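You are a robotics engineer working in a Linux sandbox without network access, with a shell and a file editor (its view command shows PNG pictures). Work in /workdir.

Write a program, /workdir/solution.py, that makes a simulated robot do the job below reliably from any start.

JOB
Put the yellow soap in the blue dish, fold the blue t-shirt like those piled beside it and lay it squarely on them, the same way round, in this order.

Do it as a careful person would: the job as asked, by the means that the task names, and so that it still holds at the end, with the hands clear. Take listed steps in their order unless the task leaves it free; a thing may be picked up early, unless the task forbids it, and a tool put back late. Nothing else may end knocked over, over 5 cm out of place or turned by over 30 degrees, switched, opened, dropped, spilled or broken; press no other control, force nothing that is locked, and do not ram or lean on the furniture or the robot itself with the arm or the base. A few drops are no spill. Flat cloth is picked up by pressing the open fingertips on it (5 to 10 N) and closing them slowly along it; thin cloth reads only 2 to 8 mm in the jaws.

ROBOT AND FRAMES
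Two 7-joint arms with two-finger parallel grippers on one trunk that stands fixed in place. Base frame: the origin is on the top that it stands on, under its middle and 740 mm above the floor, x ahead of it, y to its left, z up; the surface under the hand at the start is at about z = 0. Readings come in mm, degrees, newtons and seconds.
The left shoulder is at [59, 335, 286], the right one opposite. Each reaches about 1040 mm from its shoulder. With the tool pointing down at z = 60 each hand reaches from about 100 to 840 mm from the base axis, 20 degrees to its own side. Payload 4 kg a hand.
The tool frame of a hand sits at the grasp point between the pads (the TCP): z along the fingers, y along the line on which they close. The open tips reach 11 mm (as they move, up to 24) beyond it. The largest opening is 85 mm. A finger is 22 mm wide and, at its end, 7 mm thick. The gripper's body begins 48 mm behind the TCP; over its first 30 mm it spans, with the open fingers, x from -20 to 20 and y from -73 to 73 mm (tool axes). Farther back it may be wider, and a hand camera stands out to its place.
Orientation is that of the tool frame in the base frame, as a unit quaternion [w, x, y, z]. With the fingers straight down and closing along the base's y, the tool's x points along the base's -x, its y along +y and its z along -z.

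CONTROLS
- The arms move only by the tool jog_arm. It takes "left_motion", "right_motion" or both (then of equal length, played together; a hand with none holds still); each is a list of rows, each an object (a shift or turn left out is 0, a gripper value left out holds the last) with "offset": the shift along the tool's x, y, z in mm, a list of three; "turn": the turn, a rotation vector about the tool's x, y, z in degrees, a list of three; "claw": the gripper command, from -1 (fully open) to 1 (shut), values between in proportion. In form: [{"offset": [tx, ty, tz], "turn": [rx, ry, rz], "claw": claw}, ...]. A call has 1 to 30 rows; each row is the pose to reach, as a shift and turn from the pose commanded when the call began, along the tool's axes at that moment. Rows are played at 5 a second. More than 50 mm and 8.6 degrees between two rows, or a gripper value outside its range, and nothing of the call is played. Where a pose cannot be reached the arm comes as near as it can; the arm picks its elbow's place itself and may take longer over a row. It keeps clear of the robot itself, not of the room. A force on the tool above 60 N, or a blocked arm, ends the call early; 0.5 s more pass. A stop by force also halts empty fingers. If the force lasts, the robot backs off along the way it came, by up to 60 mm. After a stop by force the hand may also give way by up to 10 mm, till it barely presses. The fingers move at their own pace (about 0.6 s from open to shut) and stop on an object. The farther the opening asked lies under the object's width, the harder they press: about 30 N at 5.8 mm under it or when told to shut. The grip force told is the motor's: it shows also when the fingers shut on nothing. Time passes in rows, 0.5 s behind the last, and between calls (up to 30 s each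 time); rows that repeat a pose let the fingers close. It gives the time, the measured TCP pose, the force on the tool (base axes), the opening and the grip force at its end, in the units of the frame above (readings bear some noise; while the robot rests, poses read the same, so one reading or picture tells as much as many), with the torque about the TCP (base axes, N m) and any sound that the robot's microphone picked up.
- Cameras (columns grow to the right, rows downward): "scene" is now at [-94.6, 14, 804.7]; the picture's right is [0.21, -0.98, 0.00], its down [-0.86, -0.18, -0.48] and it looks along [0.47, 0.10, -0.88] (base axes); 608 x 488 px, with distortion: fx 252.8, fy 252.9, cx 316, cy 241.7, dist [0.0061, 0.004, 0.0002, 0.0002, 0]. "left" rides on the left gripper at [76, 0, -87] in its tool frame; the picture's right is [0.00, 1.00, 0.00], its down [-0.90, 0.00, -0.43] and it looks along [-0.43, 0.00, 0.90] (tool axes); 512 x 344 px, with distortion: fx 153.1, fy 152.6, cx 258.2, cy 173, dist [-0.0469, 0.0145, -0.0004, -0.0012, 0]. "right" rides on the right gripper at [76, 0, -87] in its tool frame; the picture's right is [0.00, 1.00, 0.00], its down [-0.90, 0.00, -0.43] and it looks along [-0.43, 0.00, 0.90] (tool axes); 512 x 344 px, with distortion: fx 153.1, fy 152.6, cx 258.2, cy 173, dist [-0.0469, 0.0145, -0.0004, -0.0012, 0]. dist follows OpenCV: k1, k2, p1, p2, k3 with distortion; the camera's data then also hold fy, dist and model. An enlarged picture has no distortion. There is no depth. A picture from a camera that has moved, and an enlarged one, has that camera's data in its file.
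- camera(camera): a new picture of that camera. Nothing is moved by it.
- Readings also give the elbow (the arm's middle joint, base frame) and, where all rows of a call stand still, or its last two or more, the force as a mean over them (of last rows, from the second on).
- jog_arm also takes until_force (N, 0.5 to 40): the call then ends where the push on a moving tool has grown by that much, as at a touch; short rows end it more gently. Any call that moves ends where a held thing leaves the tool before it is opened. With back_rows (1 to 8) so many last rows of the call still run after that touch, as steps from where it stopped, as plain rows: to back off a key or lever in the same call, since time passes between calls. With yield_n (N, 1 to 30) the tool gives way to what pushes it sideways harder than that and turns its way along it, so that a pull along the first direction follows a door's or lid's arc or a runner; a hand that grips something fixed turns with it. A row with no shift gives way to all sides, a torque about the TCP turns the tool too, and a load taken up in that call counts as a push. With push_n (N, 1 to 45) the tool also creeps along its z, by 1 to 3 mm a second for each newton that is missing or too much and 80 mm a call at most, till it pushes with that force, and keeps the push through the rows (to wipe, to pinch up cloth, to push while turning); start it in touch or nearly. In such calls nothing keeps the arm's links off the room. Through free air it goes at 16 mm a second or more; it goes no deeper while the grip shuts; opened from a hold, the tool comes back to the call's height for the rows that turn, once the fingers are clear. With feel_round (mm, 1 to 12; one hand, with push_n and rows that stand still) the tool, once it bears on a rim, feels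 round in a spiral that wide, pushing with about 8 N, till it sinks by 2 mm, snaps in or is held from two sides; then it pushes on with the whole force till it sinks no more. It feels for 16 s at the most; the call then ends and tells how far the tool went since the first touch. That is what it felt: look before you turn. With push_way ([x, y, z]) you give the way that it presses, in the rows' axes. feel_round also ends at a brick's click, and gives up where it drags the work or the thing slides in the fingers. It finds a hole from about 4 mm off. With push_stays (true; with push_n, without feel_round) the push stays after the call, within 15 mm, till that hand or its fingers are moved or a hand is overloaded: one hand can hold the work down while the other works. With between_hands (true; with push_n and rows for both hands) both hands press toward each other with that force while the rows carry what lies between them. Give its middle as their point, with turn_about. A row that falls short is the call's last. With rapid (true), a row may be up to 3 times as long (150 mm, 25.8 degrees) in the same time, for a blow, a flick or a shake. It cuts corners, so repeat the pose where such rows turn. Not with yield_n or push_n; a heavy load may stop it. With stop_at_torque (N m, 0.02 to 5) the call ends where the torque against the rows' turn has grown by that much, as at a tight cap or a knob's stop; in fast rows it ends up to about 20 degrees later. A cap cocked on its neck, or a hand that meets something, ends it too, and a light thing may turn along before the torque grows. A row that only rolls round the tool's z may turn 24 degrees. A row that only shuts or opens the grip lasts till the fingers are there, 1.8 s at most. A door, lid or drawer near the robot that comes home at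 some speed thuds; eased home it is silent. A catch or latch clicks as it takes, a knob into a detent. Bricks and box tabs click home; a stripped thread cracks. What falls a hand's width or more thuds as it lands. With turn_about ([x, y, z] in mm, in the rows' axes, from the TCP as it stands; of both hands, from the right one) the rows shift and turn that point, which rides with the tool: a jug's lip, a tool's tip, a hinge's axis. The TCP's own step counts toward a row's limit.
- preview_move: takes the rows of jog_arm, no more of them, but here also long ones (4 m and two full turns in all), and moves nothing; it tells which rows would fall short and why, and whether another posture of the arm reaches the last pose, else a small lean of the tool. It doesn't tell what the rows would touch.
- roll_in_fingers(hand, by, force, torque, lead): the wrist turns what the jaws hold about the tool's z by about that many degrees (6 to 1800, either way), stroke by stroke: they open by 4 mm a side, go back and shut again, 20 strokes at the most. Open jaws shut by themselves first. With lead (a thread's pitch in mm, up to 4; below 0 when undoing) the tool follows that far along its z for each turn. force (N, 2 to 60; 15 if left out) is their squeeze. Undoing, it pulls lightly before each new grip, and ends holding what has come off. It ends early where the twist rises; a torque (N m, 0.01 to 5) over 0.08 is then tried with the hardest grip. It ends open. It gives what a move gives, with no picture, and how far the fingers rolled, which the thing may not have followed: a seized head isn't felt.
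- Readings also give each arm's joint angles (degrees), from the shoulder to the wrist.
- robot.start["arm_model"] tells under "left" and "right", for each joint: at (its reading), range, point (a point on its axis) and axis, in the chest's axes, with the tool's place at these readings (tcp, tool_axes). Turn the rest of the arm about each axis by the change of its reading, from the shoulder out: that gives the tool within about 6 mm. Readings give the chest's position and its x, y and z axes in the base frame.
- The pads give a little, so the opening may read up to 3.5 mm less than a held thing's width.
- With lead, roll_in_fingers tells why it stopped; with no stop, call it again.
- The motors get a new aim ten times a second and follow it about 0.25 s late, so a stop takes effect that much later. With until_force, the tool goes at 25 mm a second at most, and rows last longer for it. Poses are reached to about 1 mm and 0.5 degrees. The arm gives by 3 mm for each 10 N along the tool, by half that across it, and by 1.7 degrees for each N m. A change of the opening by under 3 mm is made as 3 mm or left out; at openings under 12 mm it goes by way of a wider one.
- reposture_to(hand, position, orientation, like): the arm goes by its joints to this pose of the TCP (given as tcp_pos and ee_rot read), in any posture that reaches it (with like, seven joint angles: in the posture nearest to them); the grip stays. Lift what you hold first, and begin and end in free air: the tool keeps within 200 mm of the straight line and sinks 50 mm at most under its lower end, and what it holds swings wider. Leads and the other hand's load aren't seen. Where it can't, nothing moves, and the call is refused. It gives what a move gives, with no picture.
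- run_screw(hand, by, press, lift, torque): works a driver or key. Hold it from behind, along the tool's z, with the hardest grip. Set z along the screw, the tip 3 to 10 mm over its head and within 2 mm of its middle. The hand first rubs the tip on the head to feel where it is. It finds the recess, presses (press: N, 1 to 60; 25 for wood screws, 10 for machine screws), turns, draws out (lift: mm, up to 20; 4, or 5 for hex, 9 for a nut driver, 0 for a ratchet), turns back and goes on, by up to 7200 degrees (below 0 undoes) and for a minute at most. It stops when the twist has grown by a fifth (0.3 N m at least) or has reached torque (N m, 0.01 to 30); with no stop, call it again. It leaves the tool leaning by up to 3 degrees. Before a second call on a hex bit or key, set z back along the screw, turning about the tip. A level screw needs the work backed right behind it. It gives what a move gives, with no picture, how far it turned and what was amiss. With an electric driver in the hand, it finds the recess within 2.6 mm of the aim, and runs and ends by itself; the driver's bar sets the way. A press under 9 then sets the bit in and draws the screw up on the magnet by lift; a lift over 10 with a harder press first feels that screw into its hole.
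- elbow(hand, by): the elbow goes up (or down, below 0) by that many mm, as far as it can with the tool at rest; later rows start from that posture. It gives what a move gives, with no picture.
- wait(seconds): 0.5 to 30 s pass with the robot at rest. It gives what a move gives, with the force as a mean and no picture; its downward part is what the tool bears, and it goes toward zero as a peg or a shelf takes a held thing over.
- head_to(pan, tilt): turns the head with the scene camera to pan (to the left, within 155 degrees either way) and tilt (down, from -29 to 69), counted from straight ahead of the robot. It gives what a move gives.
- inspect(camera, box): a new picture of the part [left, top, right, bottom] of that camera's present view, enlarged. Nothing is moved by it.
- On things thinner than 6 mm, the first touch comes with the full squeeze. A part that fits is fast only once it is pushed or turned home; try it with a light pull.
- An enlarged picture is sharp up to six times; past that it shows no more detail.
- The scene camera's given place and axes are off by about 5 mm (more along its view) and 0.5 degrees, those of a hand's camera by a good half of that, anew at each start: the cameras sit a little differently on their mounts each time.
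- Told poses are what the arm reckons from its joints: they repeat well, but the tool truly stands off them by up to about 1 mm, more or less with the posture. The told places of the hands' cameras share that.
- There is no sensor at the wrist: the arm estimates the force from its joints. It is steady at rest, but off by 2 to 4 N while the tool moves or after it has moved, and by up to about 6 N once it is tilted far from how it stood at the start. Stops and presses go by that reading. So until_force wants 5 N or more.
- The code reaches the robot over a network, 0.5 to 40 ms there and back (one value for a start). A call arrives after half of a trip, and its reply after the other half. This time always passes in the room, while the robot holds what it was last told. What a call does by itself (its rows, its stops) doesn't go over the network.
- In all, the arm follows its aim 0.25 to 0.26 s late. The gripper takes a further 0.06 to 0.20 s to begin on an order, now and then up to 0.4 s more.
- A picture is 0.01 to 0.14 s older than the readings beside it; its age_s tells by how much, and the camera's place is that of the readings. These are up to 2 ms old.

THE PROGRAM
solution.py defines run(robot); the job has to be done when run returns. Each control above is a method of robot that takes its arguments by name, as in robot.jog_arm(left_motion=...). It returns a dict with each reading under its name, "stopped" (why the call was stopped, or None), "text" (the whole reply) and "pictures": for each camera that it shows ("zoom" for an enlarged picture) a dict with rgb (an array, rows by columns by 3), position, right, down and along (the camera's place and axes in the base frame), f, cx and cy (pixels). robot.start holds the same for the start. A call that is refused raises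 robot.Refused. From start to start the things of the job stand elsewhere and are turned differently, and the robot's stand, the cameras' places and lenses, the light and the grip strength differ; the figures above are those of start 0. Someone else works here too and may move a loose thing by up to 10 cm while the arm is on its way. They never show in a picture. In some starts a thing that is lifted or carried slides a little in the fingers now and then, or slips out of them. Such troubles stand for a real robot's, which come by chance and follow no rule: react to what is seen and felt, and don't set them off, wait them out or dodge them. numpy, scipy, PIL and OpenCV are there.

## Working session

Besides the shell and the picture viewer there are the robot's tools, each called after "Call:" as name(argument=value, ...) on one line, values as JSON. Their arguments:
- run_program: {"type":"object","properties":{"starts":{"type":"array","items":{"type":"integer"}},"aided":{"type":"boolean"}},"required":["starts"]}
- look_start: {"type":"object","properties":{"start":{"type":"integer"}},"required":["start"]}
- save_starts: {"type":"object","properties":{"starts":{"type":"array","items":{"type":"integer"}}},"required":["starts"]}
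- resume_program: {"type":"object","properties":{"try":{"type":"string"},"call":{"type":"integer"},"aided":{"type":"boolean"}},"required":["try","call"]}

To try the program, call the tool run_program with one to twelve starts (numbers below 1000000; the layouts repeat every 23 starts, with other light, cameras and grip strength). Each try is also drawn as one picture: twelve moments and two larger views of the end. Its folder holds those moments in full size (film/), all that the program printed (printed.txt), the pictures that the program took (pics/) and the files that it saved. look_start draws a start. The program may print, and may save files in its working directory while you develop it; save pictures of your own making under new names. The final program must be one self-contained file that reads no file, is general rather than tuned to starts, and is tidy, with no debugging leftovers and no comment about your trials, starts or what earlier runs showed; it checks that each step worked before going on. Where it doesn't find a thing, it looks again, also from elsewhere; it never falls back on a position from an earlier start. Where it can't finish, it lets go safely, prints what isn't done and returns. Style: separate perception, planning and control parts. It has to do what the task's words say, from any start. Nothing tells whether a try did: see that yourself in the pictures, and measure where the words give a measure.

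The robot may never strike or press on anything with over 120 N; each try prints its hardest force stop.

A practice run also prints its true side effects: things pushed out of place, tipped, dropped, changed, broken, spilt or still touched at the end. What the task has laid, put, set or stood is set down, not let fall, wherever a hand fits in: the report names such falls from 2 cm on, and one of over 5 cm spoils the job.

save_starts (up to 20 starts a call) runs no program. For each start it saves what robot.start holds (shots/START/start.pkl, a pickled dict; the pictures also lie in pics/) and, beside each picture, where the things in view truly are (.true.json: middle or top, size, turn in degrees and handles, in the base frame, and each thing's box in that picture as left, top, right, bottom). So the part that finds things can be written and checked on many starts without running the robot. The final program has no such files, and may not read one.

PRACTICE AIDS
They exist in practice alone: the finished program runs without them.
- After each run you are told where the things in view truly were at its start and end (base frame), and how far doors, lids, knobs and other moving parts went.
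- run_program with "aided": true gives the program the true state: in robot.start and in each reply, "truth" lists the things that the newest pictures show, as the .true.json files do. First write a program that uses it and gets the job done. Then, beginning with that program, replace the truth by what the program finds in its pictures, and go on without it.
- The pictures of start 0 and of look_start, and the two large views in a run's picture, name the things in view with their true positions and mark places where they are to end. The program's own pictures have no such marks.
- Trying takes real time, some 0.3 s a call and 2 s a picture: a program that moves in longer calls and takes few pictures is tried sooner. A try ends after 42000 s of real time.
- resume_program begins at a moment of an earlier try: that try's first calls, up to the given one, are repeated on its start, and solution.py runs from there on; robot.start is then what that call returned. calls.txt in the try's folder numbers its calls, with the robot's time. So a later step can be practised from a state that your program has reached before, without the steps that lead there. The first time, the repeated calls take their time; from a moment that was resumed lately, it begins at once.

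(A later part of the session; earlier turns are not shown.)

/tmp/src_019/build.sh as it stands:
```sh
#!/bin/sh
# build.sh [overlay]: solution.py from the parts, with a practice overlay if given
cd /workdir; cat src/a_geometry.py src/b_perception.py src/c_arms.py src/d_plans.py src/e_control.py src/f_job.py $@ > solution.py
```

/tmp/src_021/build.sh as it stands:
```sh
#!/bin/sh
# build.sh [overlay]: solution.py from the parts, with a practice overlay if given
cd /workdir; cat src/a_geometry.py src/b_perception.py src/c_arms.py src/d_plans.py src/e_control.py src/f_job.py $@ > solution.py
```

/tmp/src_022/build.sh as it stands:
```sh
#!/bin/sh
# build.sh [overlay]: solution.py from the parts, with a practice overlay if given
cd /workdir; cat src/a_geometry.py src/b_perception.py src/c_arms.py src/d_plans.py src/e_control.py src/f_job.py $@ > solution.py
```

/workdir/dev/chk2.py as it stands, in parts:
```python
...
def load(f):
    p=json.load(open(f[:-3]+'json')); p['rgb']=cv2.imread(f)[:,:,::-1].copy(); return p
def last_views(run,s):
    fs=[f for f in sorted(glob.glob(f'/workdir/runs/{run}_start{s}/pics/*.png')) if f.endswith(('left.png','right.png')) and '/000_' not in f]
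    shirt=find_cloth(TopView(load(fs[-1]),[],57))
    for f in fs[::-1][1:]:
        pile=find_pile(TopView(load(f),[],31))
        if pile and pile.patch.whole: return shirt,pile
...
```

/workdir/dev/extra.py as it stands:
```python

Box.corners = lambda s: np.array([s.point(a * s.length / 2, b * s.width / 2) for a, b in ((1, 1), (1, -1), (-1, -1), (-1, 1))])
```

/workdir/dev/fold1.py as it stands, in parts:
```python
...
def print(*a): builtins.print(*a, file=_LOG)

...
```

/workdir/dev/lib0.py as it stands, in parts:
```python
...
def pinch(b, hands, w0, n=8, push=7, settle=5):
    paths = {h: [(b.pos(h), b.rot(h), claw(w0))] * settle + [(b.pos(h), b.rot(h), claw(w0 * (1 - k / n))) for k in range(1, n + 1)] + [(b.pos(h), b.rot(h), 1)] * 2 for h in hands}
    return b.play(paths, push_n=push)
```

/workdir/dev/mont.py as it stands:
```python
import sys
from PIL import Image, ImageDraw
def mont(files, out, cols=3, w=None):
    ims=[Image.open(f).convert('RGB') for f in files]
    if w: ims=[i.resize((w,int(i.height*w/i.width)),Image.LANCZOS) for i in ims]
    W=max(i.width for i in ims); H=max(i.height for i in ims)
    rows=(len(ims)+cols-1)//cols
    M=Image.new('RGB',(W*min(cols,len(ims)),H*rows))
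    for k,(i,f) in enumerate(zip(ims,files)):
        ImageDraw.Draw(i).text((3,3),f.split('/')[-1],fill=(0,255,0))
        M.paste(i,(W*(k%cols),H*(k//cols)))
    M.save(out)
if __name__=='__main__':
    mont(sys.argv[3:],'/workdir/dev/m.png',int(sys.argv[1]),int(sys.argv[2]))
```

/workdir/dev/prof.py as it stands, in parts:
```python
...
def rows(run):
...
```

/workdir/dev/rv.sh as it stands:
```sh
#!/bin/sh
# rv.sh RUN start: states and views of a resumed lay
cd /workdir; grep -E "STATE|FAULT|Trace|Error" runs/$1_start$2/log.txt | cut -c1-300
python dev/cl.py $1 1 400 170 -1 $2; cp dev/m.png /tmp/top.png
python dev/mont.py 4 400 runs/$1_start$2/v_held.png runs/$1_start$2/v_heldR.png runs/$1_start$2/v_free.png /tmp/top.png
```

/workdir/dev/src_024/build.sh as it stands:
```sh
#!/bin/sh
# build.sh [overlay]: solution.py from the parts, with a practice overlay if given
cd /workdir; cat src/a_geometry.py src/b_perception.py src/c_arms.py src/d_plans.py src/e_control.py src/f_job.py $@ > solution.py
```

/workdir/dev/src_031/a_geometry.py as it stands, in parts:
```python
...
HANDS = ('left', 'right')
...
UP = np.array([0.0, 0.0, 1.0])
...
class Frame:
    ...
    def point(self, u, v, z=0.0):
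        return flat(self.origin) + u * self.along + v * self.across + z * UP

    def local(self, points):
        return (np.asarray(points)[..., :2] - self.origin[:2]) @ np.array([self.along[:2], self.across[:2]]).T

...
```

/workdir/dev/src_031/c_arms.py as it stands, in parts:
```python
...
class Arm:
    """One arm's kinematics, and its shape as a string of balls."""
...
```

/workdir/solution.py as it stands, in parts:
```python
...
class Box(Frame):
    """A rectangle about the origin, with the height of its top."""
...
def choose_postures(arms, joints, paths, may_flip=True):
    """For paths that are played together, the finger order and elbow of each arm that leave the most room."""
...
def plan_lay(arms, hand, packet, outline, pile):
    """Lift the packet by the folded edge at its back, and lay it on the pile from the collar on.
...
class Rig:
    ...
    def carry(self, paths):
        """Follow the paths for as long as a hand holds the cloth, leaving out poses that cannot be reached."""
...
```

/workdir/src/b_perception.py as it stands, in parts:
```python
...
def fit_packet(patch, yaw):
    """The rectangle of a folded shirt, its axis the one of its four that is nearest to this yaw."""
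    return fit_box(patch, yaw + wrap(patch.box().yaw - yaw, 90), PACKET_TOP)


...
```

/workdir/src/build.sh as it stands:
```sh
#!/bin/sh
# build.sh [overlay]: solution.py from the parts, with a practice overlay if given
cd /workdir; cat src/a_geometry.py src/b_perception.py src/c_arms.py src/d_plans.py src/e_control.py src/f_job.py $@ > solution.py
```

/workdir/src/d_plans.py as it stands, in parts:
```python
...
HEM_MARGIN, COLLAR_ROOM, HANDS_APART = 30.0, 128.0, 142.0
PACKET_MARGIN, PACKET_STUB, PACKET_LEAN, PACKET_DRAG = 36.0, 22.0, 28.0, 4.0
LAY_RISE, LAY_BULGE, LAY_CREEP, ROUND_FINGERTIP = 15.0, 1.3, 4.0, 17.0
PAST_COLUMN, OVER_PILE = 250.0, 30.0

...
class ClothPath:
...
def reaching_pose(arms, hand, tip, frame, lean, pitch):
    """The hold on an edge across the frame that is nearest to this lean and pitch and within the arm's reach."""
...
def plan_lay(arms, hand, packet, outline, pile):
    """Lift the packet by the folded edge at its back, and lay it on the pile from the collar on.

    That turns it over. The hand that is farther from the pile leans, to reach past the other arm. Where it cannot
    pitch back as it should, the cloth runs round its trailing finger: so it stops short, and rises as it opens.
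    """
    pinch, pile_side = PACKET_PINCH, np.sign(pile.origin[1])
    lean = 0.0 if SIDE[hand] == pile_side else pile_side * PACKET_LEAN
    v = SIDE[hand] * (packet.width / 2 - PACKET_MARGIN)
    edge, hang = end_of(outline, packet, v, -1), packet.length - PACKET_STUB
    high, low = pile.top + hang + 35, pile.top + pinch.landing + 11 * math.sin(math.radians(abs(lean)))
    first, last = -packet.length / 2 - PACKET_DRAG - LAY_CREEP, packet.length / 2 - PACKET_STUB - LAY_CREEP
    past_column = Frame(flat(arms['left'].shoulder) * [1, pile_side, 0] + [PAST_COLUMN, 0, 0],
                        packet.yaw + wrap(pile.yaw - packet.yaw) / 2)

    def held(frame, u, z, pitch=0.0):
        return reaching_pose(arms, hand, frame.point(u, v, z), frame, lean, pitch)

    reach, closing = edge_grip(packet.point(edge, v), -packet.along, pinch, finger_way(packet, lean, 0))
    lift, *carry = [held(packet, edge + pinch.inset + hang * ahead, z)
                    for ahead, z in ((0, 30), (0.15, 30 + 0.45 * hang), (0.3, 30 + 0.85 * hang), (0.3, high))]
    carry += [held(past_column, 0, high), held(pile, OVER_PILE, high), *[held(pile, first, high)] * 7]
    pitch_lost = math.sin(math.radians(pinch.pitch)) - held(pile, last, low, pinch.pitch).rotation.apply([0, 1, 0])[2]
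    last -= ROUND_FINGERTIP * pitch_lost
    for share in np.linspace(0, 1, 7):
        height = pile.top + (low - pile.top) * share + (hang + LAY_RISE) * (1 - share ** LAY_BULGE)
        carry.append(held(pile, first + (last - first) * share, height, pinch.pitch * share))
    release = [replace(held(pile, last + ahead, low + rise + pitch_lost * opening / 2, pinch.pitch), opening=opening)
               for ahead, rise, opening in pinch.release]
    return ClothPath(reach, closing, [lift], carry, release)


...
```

View /workdir/dev/m.png

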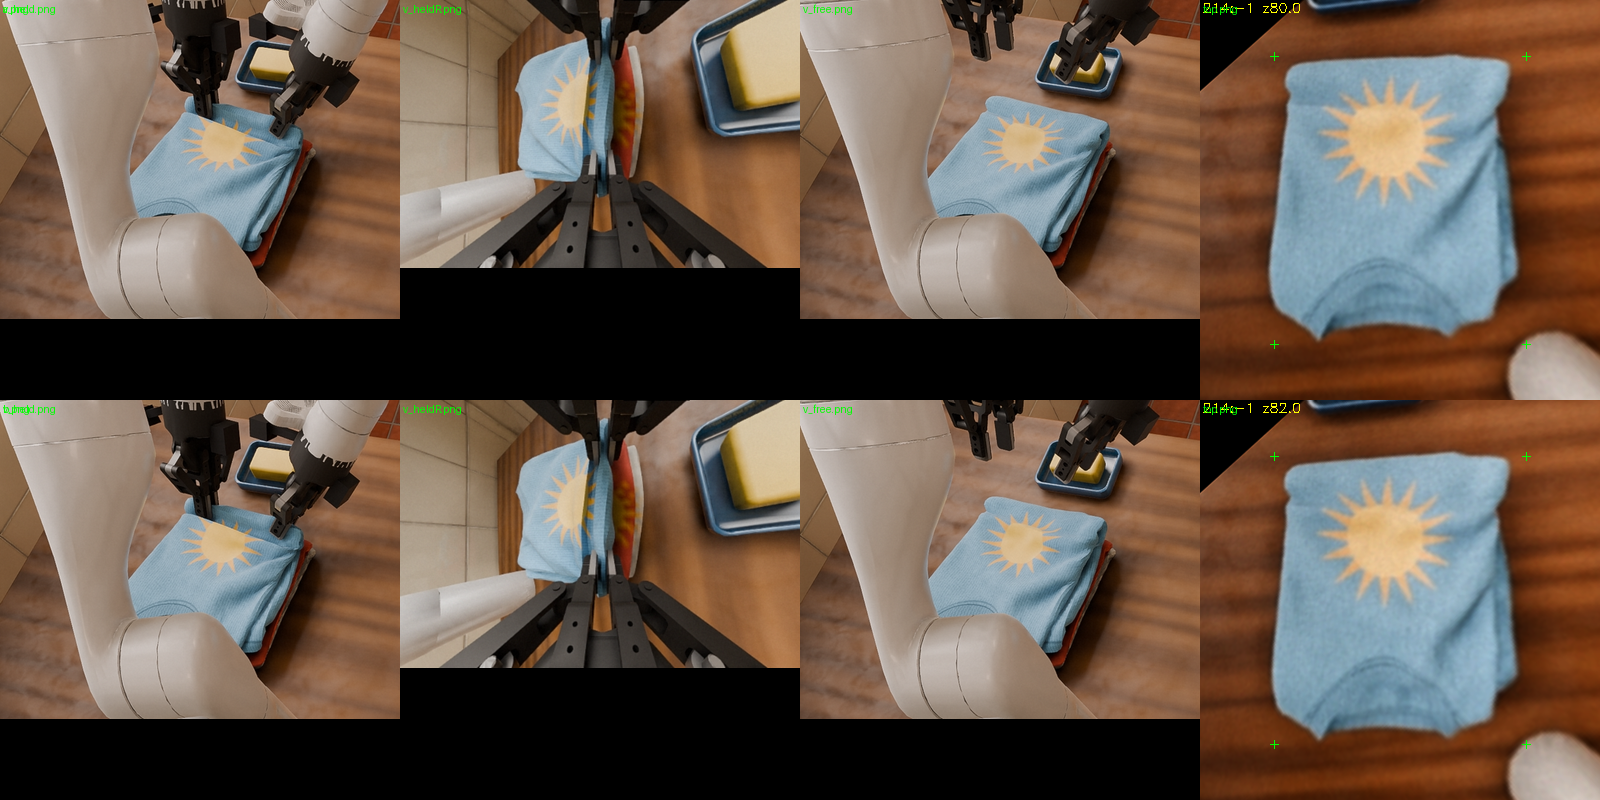

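```bash
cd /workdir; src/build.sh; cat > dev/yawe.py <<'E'
"""yawe.py RUN...: landing skew against the pitch that the far hand loses"""
import sys, glob, pickle
sys.path.insert(0,'/workdir/dev')
from chk2 import *
exec(open('/workdir/src/c_arms.py').read()+open('/workdir/src/d_plans.py').read())
st=pickle.load(open('/workdir/shots/0/start.pkl','rb')); arms={h:Arm(st,h) for h in HANDS}; rows=[]
for run in sys.argv[1:]:
  for d in sorted(glob.glob(f'/workdir/runs/{run}_start*')):
    s=int(d.split('start')[-1])
    try: shirt,pile=last_views(run,s)
    except Exception as e: print(run,s,e); continue
    P=pile.box; b=fit_packet(shirt.patch,P.yaw); o=P.local(shirt.patch.outline)
    p=reaching_pose(arms,'right',P.point(92,-60,64),P,28,30); lost=.5-p.rotation.apply([0,1,0])[2]
    lean=math.degrees(math.asin(p.rotation.apply(UP)@P.across))
    p0=reaching_pose(arms,'right',P.point(-125,-60,285),P,28,0); lean0=math.degrees(math.asin(p0.rotation.apply(UP)@P.across))
    fr=lambda v:o[(np.abs(o[:,1]-v)<15)&(o[:,0]>0),0].mean()
    def mid(u):
        m=np.abs(o[:,0]-u)<15; return (o[m&(o[:,1]>0),1].mean()+o[m&(o[:,1]<0),1].mean())/2
    tipsv=o[o[:,0]<o[:,0].min()+14,1]
    tl,tr=(o[(sg*o[:,1]>15)&(sg*o[:,1]<90)] for sg in (1,-1)); tl,tr=tl[tl[:,0].argmin()],tr[tr[:,0].argmin()]
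    rows.append((lost,run,s,P.yaw,lean0,lean,b.yaw-P.yaw,fr(65),fr(-65),mid(80),mid(-60),(tl[1]+tr[1])/2,tl[0],tr[0]))
print('lost run start pileyaw lean0 lean | yawerr frontL frontR midfront midback collar_v tipL tipR')
for q in sorted(rows): print(f'{q[0]:.2f} {q[1]} {q[2]:4d}',*[f'{x:5.0f}' for x in q[3:]])
E
python dev/yawe.py 030 031
```

```text
lost run start pileyaw lean0 lean | yawerr frontL frontR midfront midback collar_v tipL tipR
-0.00 030  205   -10    24    28     3   126   130    -2    -9   -19  -126  -123
0.00 030  200    -6    26    30     4   118   120     2    -9   -15  -124  -114
0.00 031  219   -23    28    28     3   123   120     0    -9   -13  -128  -119
0.00 030  206    -4    24    30    -1   125   116     2    -3    -2  -121  -115
0.00 031  214    -7    22    28    -0   118   124     4     4    16  -107  -113
0.00 031  222   -21    34    28    -2   118   117    -1     1    -3  -126  -125
0.00 030  210   -22    30    28     2   123   123    -4    -9     7  -125  -124
0.00 031  220   -32    28    28     2   119   119    -0    -4   -15  -124  -119
0.00 030  209   -14    32    30     1   120   115     3    -1    -7  -127  -116
0.00 031  213   -16    28    28     1   122   120    -0    -2     6  -126  -119
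0.00 031  223    -7    26    30    -2   125   114    -0     1   -13  -126  -127
0.03 030  211    -9    30    30    -5   126   120    -0     2     7  -128  -128
0.06 030  204    -1    28    32     2   118   118     1     1   -13  -128  -122
0.09 031  216    -4    28    32    -4   118   111     1     6    19  -119  -129
0.13 031  217    -0    30    34    -0   124   119     2     0     5  -123  -127
0.13 030  207     3    30    34    -1   117   110     2     1     9  -123  -124
0.19 031  218     4    32    40    -0   121   116    -4    -7    -1  -115  -116
0.29 030  208     8    34    42    -1   121   117     1    -0     3  -118  -118
0.36 031  221    14    38    40     1   114   114     0    -1     1  -124  -115
0.47 030  202    10    34    38    -1   120   119     1    -0    10  -119  -117
0.47 031  215    13    30    42     2   125   124     1    -6    -8  -128  -115
0.53 030  203    14    32    42    -1   120   119     2     1     6  -124  -120
0.78 030  201    22    32    40    -4   124   118     1     7    13  -105  -119
0.91 031  212    31    28    40    -6   123   114     0    12    16  -120  -127
```

```bash
cd /workdir; python dev/yawe.py 024 025 027 029 2>&1 | awk 'NR==1 || $1>0.25'
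```

```text
024 20 list index out of range
024 21 list index out of range
024 22 list index out of range
024 46 list index out of range
024 48 list index out of range
024 51 list index out of range
024 53 list index out of range
024 57 list index out of range
024 58 list index out of range
024 59 list index out of range
024 60 list index out of range
024 63 list index out of range
025 70 list index out of range
025 72 list index out of range
025 73 list index out of range
025 75 list index out of range
025 77 list index out of range
025 78 list index out of range
025 79 list index out of range
025 84 list index out of range
025 85 list index out of range
025 86 list index out of range
025 87 list index out of range
025 88 list index out of range
lost run start pileyaw lean0 lean | yawerr frontL frontR midfront midback collar_v tipL tipR
0.40 027   87    10    34    40     2   115   120    -0    -4    -7  -121  -114
0.43 027   54    14    30    44     3   123   124     5    -3    -2  -129  -121
0.43 029  106    14    36    38    -2   128   117    -3    -3    -3  -124  -122
0.50 029   65    15    32    44     0   123   120    -1    -5   -14  -129  -122
0.57 027   65    15    32    42     5   115   126    -0    -4   -30  -125  -118
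0.74 029   63    22    32    44     1   127   130    -0    -5     1  -126  -118
0.74 029  109    22    32    42     1   118   115    -0    -7    -7  -125  -117
0.78 029  132    22    32    42    -4   121   111     0     4    13  -122  -123
0.81 027   63    22    32    38     6   123   130     2   -16   -19  -126  -111
0.91 029  143    31    28    38    -2   121   109    -7    -4   -15  -105  -118
0.91 029   97    30    28    38    -3   115   105    -2    -0    11  -123  -124
0.94 029  120    31    30    36     2   113   118    -0    -6     8  -126  -114
0.94 027   74    31    30    36     3   132   138    -1    -7    -8  -114  -100
0.94 029   74    31    30    36     1   126   127    -2    -5    -2  -123  -118
```

```bash
cd /workdir; python - <<'E'
p='src/d_plans.py'; s=open(p).read()
def sub(a,b):
    global s
    assert s.count(a)==1,a; s=s.replace(a,b)
sub("PACKET_LEAN, PACKET_DRAG = 36.0, 22.0, 28.0, 4.0\nLAY_RISE, LAY_BULGE, LAY_CREEP, ROUND_FINGERTIP = 15.0, 1.3, 4.0, 17.0\nPAST_COLUMN, OVER_PILE = 250.0, 30.0",
    "PACKET_LEAN, PACKET_DRAG = 36.0, 22.0, 28.0, 8.0\nPAST_COLUMN, OVER_PILE, ROUND_FINGERTIP = 250.0, 30.0, 16.0")
sub("first, last = -packet.length / 2 - PACKET_DRAG - LAY_CREEP, packet.length / 2 - PACKET_STUB - LAY_CREEP","first, last = -packet.length / 2 - PACKET_DRAG, packet.length / 2 - PACKET_STUB")
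sub("""    for share in np.linspace(0, 1, 7):
        height = pile.top + (low - pile.top) * share + (hang + LAY_RISE) * (1 - share ** LAY_BULGE)
        carry.append(held(pile, first + (last - first) * share, height, pinch.pitch * share))
""","""    carry += [held(pile, *place) for place in np.linspace((first, high, 0), (last, low, pinch.pitch), 7)[1:]]
""")
sub("""    That turns it over. The hand that is farther from the pile leans, to reach past the other arm. Where it cannot
    pitch back as it should, the cloth runs round its trailing finger: so it stops short, and rises as it opens.
""","""    That turns it over. The hands come down on a slant, so that the collar trails and the cloth is taut at the end.
    The hand that is farther from the pile leans, to reach past the other arm. Where it cannot pitch back as it
    should, the cloth runs round its trailing finger: so it stops short, and rises as it opens.
""")
open(p,'w').write(s)
E
src/build.sh dev/log.py dev/o_r2.py; python -m py_compile solution.py
```

```text
(no output)
```

Call:
resume_program(try="031_start214", call=111, aided=true)

```text
start 214: the program ran to its end; ended at 354 s after 15 calls; force stops 0; side effects: none; picture: runs/037_start214/film.png
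truly, at the start (base frame, mm): yellow soap middle [416.0, 295.0, 15.0], turned 83.0 degrees; stain soap dish top [495.0, 470.0, 4.0], turned 90.0 degrees; blue t-shirt middle [301.0, -31.0, 2.0], its own corners (two of the hem, then the upper outer ends) [[547.0, 170.0, 2.0], [573.0, -194.0, 3.0], [194.0, -313.0, 3.0], [155.0, 234.0, 3.0]], the middle of its top edge [78.0, -46.0, 2.0], 100% lying open; blue dish middle [495.0, 470.0, 11.0], turned 90.0 degrees; folded red t-shirt middle [263.0, 469.0, 31.0], turned 83.0 degrees; folded white t-shirt middle [266.0, 483.0, 10.0], turned 81.0 degrees
truly, at the end (base frame, mm): yellow soap middle [496.0, 471.0, 19.0], turned -180.0 degrees; stain soap dish top [495.0, 470.0, 4.0], turned 90.0 degrees; blue t-shirt middle [291.0, 466.0, 59.0], its own corners (two of the hem, then the upper outer ends) [[185.0, 424.0, 46.0], [192.0, 516.0, 52.0], [246.0, 418.0, 51.0], [251.0, 504.0, 62.0]], the middle of its top edge [167.0, 491.0, 43.0], 25% lying open; folded red t-shirt middle [263.0, 469.0, 31.0], turned 83.0 degrees; folded white t-shirt middle [266.0, 483.0, 10.0], turned 81.0 degrees; blue dish middle [495.0, 470.0, 11.0], turned 90.0 degrees
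```

```bash
cd /workdir; dev/rv.sh 037 214
```

```text
STATE held tips [93, 57, 59] [93, -58, 64] centre [25, -3, 58] neck [-99, 6, 43] own [-73, -58, 47] [-78, 34, 53] [-11, -56, 51] [-16, 30, 63] corners [-95, -77, 55] [104, -93, 70] [103, 90, 70] [-77, 97, 47] top 92.0
STATE free tips [132, 58, 145] [131, -58, 149] centre [27, -3, 59] neck [-99, 6, 43] own [-73, -58, 46] [-78, 34, 52] [-11, -56, 51] [-17, 30, 62] corners [-95, -77, 54] [117, -93, 79] [118, 88, 60] [-77, 98, 47] top 91.0
FAULT None
```

View /workdir/dev/m.png

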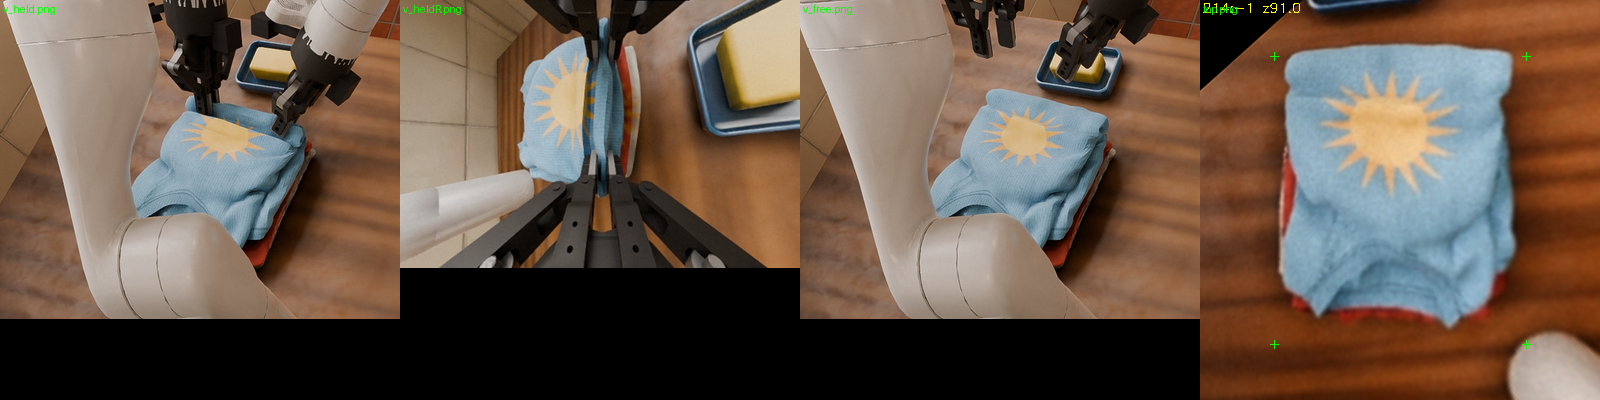

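```bash
cd /workdir; python - <<'E'
p='src/d_plans.py'; s=open(p).read()
def sub(a,b):
    global s
    assert s.count(a)==1,a; s=s.replace(a,b)
sub("PACKET_LEAN, PACKET_DRAG = 36.0, 22.0, 28.0, 8.0\nPAST_COLUMN, OVER_PILE, ROUND_FINGERTIP = 250.0, 30.0, 16.0",
    "PACKET_LEAN, PACKET_DRAG = 36.0, 22.0, 28.0, 16.0\nCARRY_RISE, LAY_RISE, ROUND_FINGERTIP = 48.0, 22.0, 16.0\nPAST_COLUMN, OVER_PILE = 250.0, 30.0")
sub("pile.top + hang + 35,","pile.top + hang + CARRY_RISE,")
sub("""    carry += [held(pile, *place) for place in np.linspace((first, high, 0), (last, low, pinch.pitch), 7)[1:]]
""","""    slant = np.linspace((first, pile.top + hang + LAY_RISE, 0), (last, low, pinch.pitch), 7)
    carry += [held(pile, *place) for place in slant]
""")
open(p,'w').write(s)
E
src/build.sh; cat dev/rooms.py; cat dev/fake2.py | head -60
```

```text
"""rooms.py starts: the room that choose_postures finds for each cloth move, offline"""
import sys; sys.path.insert(0,'/workdir/dev')
from fake3 import *
for n in sys.argv[1:]:
    m=load(); f=Fake3(int(n),m); hook(m,f); o=m.choose_postures; out=[]
    def cp(arms,joints,paths,may_flip=True):
        b,r=o(arms,joints,paths,may_flip)
        if len(paths['left'])>5 or r<20:
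            d=[]
            for h,s in b.items():
                J=np.array(s.joints); L=np.minimum(J-arms[h].range[:,0],arms[h].range[:,1]-J); i,j=np.unravel_index(L.argmin(),L.shape)
                d.append(f"{h[0]}{s.room:.0f}(q{j+1}@{i}:{L.min():.1f} {np.round(s.path[i].position).astype(int).tolist()})")
            out.append(f"{r:.0f} "+' '.join(d))
        return b,r
    m.choose_postures=cp; m.run(f); print(n,*out,sep='\n   ')
"""a stand-in robot without cloth physics, to check plans and code before a slow try"""
import sys, pickle, json, importlib.util, numpy as np
from scipy.spatial.transform import Rotation as Rot
G = {}; exec(open('/workdir/src/a_geometry.py').read() + open('/workdir/src/c_arms.py').read(), G)
class Fake:
    class Refused(Exception): pass
    def __init__(s, n):
        s.start = pickle.load(open(f'/workdir/shots/{n}/start.pkl', 'rb')); T = {}
        for c in ['scene', 'left', 'right']:
            for t in json.load(open(f'/workdir/shots/{n}/pics/000_{c}.true.json'))['things']: T[t['name']] = t
        s.start['truth'] = list(T.values())
        s.A = {h: G['Arm'](s.start, h) for h in ('left', 'right')}; s.q = {h: s.A[h].at.copy() for h in s.A}; s.w = {h: 85. for h in s.A}; s.t = 0; s.notes = []; s.n = 0; s.rp = 0; s.held = 4.
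    def rep(s):
        d = dict(s.start); d['clock'] = round(s.t, 1); d['text'] = ''; d['stopped'] = None
        for h, A in s.A.items():
            x, X, _, _ = A.forward(s.q[h]); q = Rot.from_matrix(X).as_quat()
            d[h + '_tcp_pos'] = np.round(x, 1).tolist(); d[h + '_ee_rot'] = [q[3], *q[:3]]; d[h + '_joint angles'] = np.round(s.q[h], 1).tolist(); d[h + '_grip_width'] = round(max(s.w[h], s.held), 1)
            d[h + '_mean force'] = d[h + '_wrist_force']
        return d
    def jog_arm(s, left_motion=None, right_motion=None, **kw):
        s.n += 1
        M = {h: m for h, m in (('left', left_motion), ('right', right_motion)) if m}
        X0 = {h: s.A[h].forward(s.q[h])[:2] for h in M}; n = len(next(iter(M.values()))); assert n <= 30 and all(len(m) == n for m in M.values())
        prev = {h: (np.zeros(3), Rot.identity()) for h in M}; gap = 1e9; lim = 1e9
        for i in range(n):
            for h, m in M.items():
                o = np.array(m[i]['offset']); r = Rot.from_rotvec(m[i]['turn'], degrees=True); k = 3 if kw.get('rapid') else 1
                assert np.linalg.norm(o - prev[h][0]) <= 50 * k and np.degrees((prev[h][1].inv() * r).magnitude()) <= 8.6 * k, (h, i, o, prev[h][0])
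                prev[h] = (o, r)
                s.q[h], ok = s.A[h].solve(s.q[h], G['Pose'](X0[h][0] + X0[h][1] @ o, Rot.from_matrix(X0[h][1]) * r))
                if not ok: s.notes.append(f'call {s.n} short {h} row {i}')
                lim = min(lim, np.minimum(s.q[h] - s.A[h].range[:, 0], s.A[h].range[:, 1] - s.q[h]).min())
                if 'claw' in m[i]: assert -1 <= m[i]['claw'] <= 1; s.w[h] = (1 - m[i]['claw']) * 42.5
            gap = min(gap, G['gap'](*[s.A[h].balls(s.q[h]) for h in s.A])); s.track()
        if gap < 12 or lim < 3: s.notes.append(f'call {s.n} gap {gap:.0f} limit {lim:.0f}')
        s.t += n * .2 + .5
        return s.rep()
    def reposture_to(s, hand, position, orientation, like):
        w, x, y, z = orientation; s.n += 1; s.rp += 1
        q0 = s.q[hand]; q1, _ = s.A[hand].solve(np.array(like), G['Pose'](np.array(position), Rot.from_quat([x, y, z, w]))); s.t += 2.7
        for q in np.linspace(q0, q1, 10): s.q[hand] = q; s.track()
        return s.rep()
    back = (0, 0); wide = (0, 0); low = (999, 0)
    def track(s):
        B = np.array([s.A[h].balls(s.q[h]) for h in s.A]); R = G['BALL_RADII']
        s.back = min(s.back, (round((B[..., 0] - R).min()), s.n)); s.wide = max(s.wide, (round((B[..., 1] + R).max()), s.n)); s.low = min(s.low, (round((B[..., 2] - R)[:, 5:22].min()), s.n))
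    def __getattr__(s, k): return lambda **kw: s.rep()
if __name__ == '__main__':
    for n in sys.argv[1:]:
        spec = importlib.util.spec_from_file_location('sol', '/workdir/solution.py'); m = importlib.util.module_from_spec(spec); sys.modules['sol'] = m; spec.loader.exec_module(m)
        f = Fake(int(n)); (getattr(m, 'fake_run', None) or m.run)(f); print(n, 'time', round(f.t), 'calls', f.n, 'repostures', f.rp, f.notes)
```

```bash
cd /workdir; cat > dev/layroom.py <<'E'
"""layroom.py FILE: room for the lay on the piles of all recent runs"""
import sys, glob, pickle, os
sys.path.insert(0,'/workdir/dev')
import chk2, importlib.util, numpy as np
spec=importlib.util.spec_from_file_location('sol',sys.argv[1]); m=importlib.util.module_from_spec(spec); sys.modules['sol']=m; spec.loader.exec_module(m)
if not os.path.exists('/tmp/piles.pkl'):
    P={}
    for run in ('030','031'):
        for d in sorted(glob.glob(f'/workdir/runs/{run}_start*')):
            s=int(d.split('start')[-1]); b=chk2.last_views(run,s)[1].box; P[s]=(b.origin,b.yaw)
    pickle.dump(P,open('/tmp/piles.pkl','wb'))
P=pickle.load(open('/tmp/piles.pkl','rb'))
st=pickle.load(open('/workdir/shots/0/start.pkl','rb')); arms={h:m.Arm(st,h) for h in m.HANDS}; J={h:arms[h].at for h in m.HANDS}
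packet=m.Box(np.array([442.,100,0]),-3,238,195,20); c=[packet.point(a*119,b*97) for a,b in ((1,1),(1,-1),(-1,-1),(-1,1))]
outline=np.concatenate([np.linspace(a,b,80) for a,b in zip(c,c[1:]+c[:1])])[:,:2]; out=[]
for s,(o,yaw) in P.items():
    pile=m.Box(o,yaw,232,208,41); paths={h:m.plan_lay(arms,h,packet,outline,pile) for h in m.HANDS}
    b,r=m.choose_postures(arms,J,{h:p.outline() for h,p in paths.items()})
    p=paths['right'].carry[11]; w=p.rotation.apply(m.UP); pl=paths['left'].carry[11].rotation.apply(m.UP)
    out.append(f"{s}:{r:.0f}(R {np.degrees(np.arcsin(w@pile.across)):.0f}/{np.degrees(np.arcsin(-w@pile.along)):.0f} L {np.degrees(np.arcsin(pl@pile.across)):.0f}/{np.degrees(np.arcsin(-pl@pile.along)):.0f})")
print(*out,sep='  ')
E
python dev/layroom.py dev/solution_031.py; echo; python dev/layroom.py solution.py
```

```text
200:34(R 26/51 L 0/0)  201:34(R 32/3 L 0/0)  202:34(R 36/22 L 0/0)  203:34(R 34/13 L 0/0)  204:34(R 26/59 L 0/0)  205:28(R 22/58 L 0/0)  206:27(R 24/46 L 0/0)  207:34(R 30/54 L 0/0)  208:34(R 36/25 L 0/0)  209:34(R 32/23 L 0/0)  210:34(R 30/29 L 0/0)  211:34(R 30/37 L 0/0)  212:49(R 30/0 L 0/0)  213:34(R 28/28 L 0/0)  214:30(R 22/38 L 0/0)  215:34(R 30/9 L 0/0)  216:34(R 28/31 L 0/0)  217:34(R 30/49 L 0/0)  218:34(R 32/22 L 0/0)  219:31(R 28/36 L 0/0)  220:34(R 28/39 L 0/0)  221:34(R 38/41 L 0/0)  222:34(R 34/28 L 0/0)  223:34(R 26/50 L 0/0)

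200:34(R 24/59 L 0/0)  201:34(R 36/8 L 0/0)  202:34(R 38/29 L 0/0)  203:34(R 36/19 L 0/0)  204:32(R 26/59 L 0/0)  205:29(R 22/59 L 0/0)  206:31(R 24/54 L 0/0)  207:32(R 30/54 L 0/0)  208:34(R 36/31 L 0/0)  209:34(R 32/28 L 0/0)  210:34(R 30/32 L 0/0)  211:34(R 28/43 L 0/0)  212:43(R 30/0 L 0/0)  213:34(R 28/30 L 0/0)  214:27(R 22/45 L 0/0)  215:40(R 34/15 L 0/0)  216:34(R 28/38 L 0/0)  217:34(R 30/54 L 0/0)  218:34(R 34/28 L 0/0)  219:28(R 28/39 L 0/0)  220:34(R 28/43 L 0/0)  221:32(R 38/45 L 0/0)  222:30(R 34/31 L 0/0)  223:31(R 24/58 L 0/0)
```

```bash
cd /workdir; sed -i 's/= 36.0, 22.0, 28.0, 16.0/= 36.0, 22.0, 28.0, 13.0/; s/= 48.0, 22.0, 16.0/= 48.0, 19.0, 16.0/' src/d_plans.py; grep -n "PACKET_DRAG =\|LAY_RISE, " src/d_plans.py; src/build.sh dev/log.py dev/o_r2.py
```

```text
25:PACKET_MARGIN, PACKET_STUB, PACKET_LEAN, PACKET_DRAG = 36.0, 22.0, 28.0, 13.0
26:CARRY_RISE, LAY_RISE, ROUND_FINGERTIP = 48.0, 19.0, 16.0
159:    slant = np.linspace((first, pile.top + hang + LAY_RISE, 0), (last, low, pinch.pitch), 7)
```

Call:
resume_program(try="031_start214", call=111, aided=true)

```text
start 214: the program ran to its end; ended at 353 s after 15 calls; force stops 0; side effects: none; picture: runs/038_start214/film.png
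truly, at the start (base frame, mm): yellow soap middle [416.0, 295.0, 15.0], turned 83.0 degrees; stain soap dish top [495.0, 470.0, 4.0], turned 90.0 degrees; blue t-shirt middle [301.0, -31.0, 2.0], its own corners (two of the hem, then the upper outer ends) [[547.0, 170.0, 2.0], [573.0, -194.0, 3.0], [194.0, -313.0, 3.0], [155.0, 234.0, 3.0]], the middle of its top edge [78.0, -46.0, 2.0], 100% lying open; blue dish middle [495.0, 470.0, 11.0], turned 90.0 degrees; folded red t-shirt middle [263.0, 469.0, 31.0], turned 83.0 degrees; folded white t-shirt middle [266.0, 483.0, 10.0], turned 81.0 degrees
truly, at the end (base frame, mm): yellow soap middle [496.0, 471.0, 19.0], turned -180.0 degrees; stain soap dish top [495.0, 470.0, 4.0], turned 90.0 degrees; blue t-shirt middle [279.0, 470.0, 56.0], its own corners (two of the hem, then the upper outer ends) [[178.0, 424.0, 46.0], [170.0, 523.0, 52.0], [224.0, 419.0, 57.0], [240.0, 517.0, 61.0]], the middle of its top edge [156.0, 494.0, 43.0], 26% lying open; folded red t-shirt middle [263.0, 469.0, 31.0], turned 83.0 degrees; folded white t-shirt middle [266.0, 483.0, 10.0], turned 81.0 degrees; blue dish middle [495.0, 470.0, 11.0], turned 90.0 degrees
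```

```bash
cd /workdir; src/build.sh; dev/rv.sh 038 214
```

```text
STATE held tips [94, 55, 59] [92, -57, 65] centre [14, -1, 57] neck [-109, 8, 43] own [-79, -59, 46] [-99, 38, 52] [-32, -58, 58] [-29, 41, 62] corners [-107, -78, 50] [102, -92, 71] [104, 88, 70] [-95, 97, 46] top 83.0
STATE free tips [132, 58, 145] [131, -58, 148] centre [15, 0, 56] neck [-110, 8, 43] own [-80, -59, 46] [-100, 38, 52] [-33, -58, 57] [-30, 41, 61] corners [-108, -78, 49] [114, -95, 70] [114, 90, 50] [-96, 97, 45] top 80.0
FAULT None
```

View /workdir/dev/m.png

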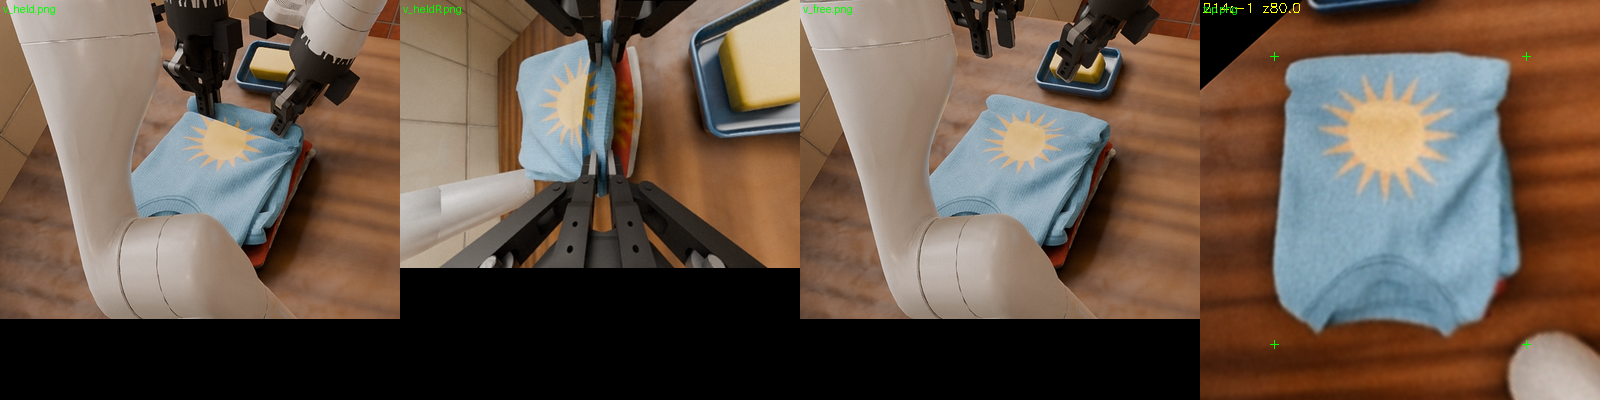

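```bash
cd /workdir; src/build.sh; diff dev/solution_031.py solution.py; awk 'length>120' solution.py; cp solution.py dev/solution_039.py; rm -rf dev/src_039; cp -r src dev/src_039; md5sum solution.py; cd /tmp/f && python /workdir/dev/fake3.py 0 5 7 17 | cut -c1-300
```

```text
673,674c673,674
< PACKET_MARGIN, PACKET_STUB, PACKET_LEAN, PACKET_DRAG = 36.0, 22.0, 28.0, 4.0
< LAY_RISE, LAY_BULGE, LAY_CREEP, ROUND_FINGERTIP = 15.0, 1.3, 4.0, 17.0
---
> PACKET_MARGIN, PACKET_STUB, PACKET_LEAN, PACKET_DRAG = 36.0, 22.0, 28.0, 13.0
> CARRY_RISE, LAY_RISE, ROUND_FINGERTIP = 48.0, 19.0, 16.0
785,786c785,787
<     That turns it over. The hand that is farther from the pile leans, to reach past the other arm. Where it cannot
<     pitch back as it should, the cloth runs round its trailing finger: so it stops short, and rises as it opens.
---
>     That turns it over. The hands come down on a slant, so that the collar trails and the cloth is taut at the end.
>     The hand that is farther from the pile leans, to reach past the other arm. Where it cannot pitch back as it
>     should, the cloth runs round its trailing finger: so it stops short, and rises as it opens.
792,793c793,794
<     high, low = pile.top + hang + 35, pile.top + pinch.landing + 11 * math.sin(math.radians(abs(lean)))
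<     first, last = -packet.length / 2 - PACKET_DRAG - LAY_CREEP, packet.length / 2 - PACKET_STUB - LAY_CREEP
---
>     high, low = pile.top + hang + CARRY_RISE, pile.top + pinch.landing + 11 * math.sin(math.radians(abs(lean)))
>     first, last = -packet.length / 2 - PACKET_DRAG, packet.length / 2 - PACKET_STUB
806,808c807,808
<     for share in np.linspace(0, 1, 7):
<         height = pile.top + (low - pile.top) * share + (hang + LAY_RISE) * (1 - share ** LAY_BULGE)
<         carry.append(held(pile, first + (last - first) * share, height, pinch.pitch * share))
---
>     slant = np.linspace((first, pile.top + hang + LAY_RISE, 0), (last, low, pinch.pitch), 7)
>     carry += [held(pile, *place) for place in slant]
61bda1872c78b4026f533b48ea2b79f8  solution.py
0 time 318 [118, 156, 197, 236, 297] calls 105 repostures 32 cpu 13 back (-77, 13) wide (719, 102) low (219, 93) ['call 53 gap 10 limit 38', 'call 54 gap 10 limit 46']
5 time 317 [117, 155, 196, 235, 295] calls 105 repostures 32 cpu 12 back (-130, 6) wide (805, 98) low (219, 93) []
7 time 306 [116, 149, 189, 228, 286] calls 103 repostures 29 cpu 12 back (-95, 7) wide (689, 9) low (219, 91) ['call 68 gap 65 limit 2']
17 time 311 [111, 148, 189, 228, 288] calls 103 repostures 30 cpu 12 back (-51, 100) wide (778, 96) low (219, 91) []
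```

```bash
cd /tmp/f; cp /workdir/dev/solution_031.py /workdir/solution.py; python /workdir/dev/fake3.py 0 5 17 | cut -c1-200; cp /workdir/dev/solution_039.py /workdir/solution.py; python /workdir/dev/fake3.py 1 2 3 4 6 8 9 10 11 12 13 14 15 16 18 19 | cut -c1-220; md5sum /workdir/solution.py
```

```text
0 time 318 [118, 156, 197, 236, 297] calls 105 repostures 32 cpu 12 back (-77, 13) wide (719, 98) low (219, 93) ['call 53 gap 10 limit 38', 'call 54 gap 10 limit 46']
5 time 317 [117, 155, 196, 235, 295] calls 105 repostures 32 cpu 11 back (-130, 6) wide (803, 98) low (219, 93) []
17 time 311 [111, 148, 189, 228, 288] calls 103 repostures 30 cpu 12 back (-49, 100) wide (777, 96) low (219, 91) []
1 time 310 [111, 149, 190, 228, 288] calls 103 repostures 30 cpu 12 back (-50, 2) wide (748, 96) low (219, 91) []
2 time 307 [110, 148, 189, 228, 286] calls 103 repostures 30 cpu 11 back (-112, 6) wide (745, 95) low (219, 91) []
3 time 307 [111, 148, 189, 228, 287] calls 103 repostures 30 cpu 12 back (-115, 6) wide (749, 95) low (219, 91) []
4 time 308 [111, 148, 189, 228, 287] calls 103 repostures 30 cpu 12 back (-50, 2) wide (731, 95) low (219, 91) []
6 time 310 [117, 151, 192, 231, 289] calls 104 repostures 31 cpu 12 back (-120, 17) wide (719, 96) low (219, 92) []
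8 time 311 [111, 149, 190, 228, 288] calls 103 repostures 30 cpu 12 back (-121, 6) wide (717, 96) low (219, 91) []
9 time 308 [111, 148, 189, 228, 287] calls 103 repostures 30 cpu 12 back (-57, 85) wide (698, 95) low (219, 91) ['call 51 gap 11 limit 38', 'call 52 gap 12 limit 46']
10 time 311 [112, 149, 190, 229, 290] calls 103 repostures 30 cpu 12 back (-64, 85) wide (711, 100) low (219, 91) ['call 51 gap 11 limit 38', 'call 52 gap 12 limit 46']
11 time 308 [111, 149, 190, 228, 287] calls 103 repostures 30 cpu 12 back (-133, 16) wide (722, 96) low (219, 91) []
12 time 307 [111, 145, 186, 225, 284] calls 103 repostures 30 cpu 11 back (-70, 94) wide (781, 15) low (219, 90) ['call 16 gap 554 limit 3', 'call 50 gap 12 limit 38']
13 time 309 [112, 150, 191, 229, 288] calls 103 repostures 30 cpu 12 back (-123, 16) wide (783, 95) low (219, 91) []
14 time 319 [118, 155, 196, 235, 296] calls 105 repostures 32 cpu 12 back (-92, 102) wide (712, 98) low (219, 93) []
15 time 309 [115, 152, 193, 232, 291] calls 103 repostures 30 cpu 11 back (-106, 15) wide (773, 96) low (219, 92) []
16 time 310 [112, 149, 190, 229, 289] calls 103 repostures 30 cpu 12 back (-65, 85) wide (708, 95) low (219, 91) []
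18 time 310 [111, 149, 190, 228, 289] calls 103 repostures 30 cpu 12 back (-50, 2) wide (753, 96) low (219, 91) []
19 time 321 [121, 158, 199, 238, 298] calls 106 repostures 33 cpu 12 back (-129, 6) wide (733, 99) low (219, 94) ['call 54 gap 10 limit 38', 'call 55 gap 10 limit 46']
61bda1872c78b4026f533b48ea2b79f8  /workdir/solution.py
```

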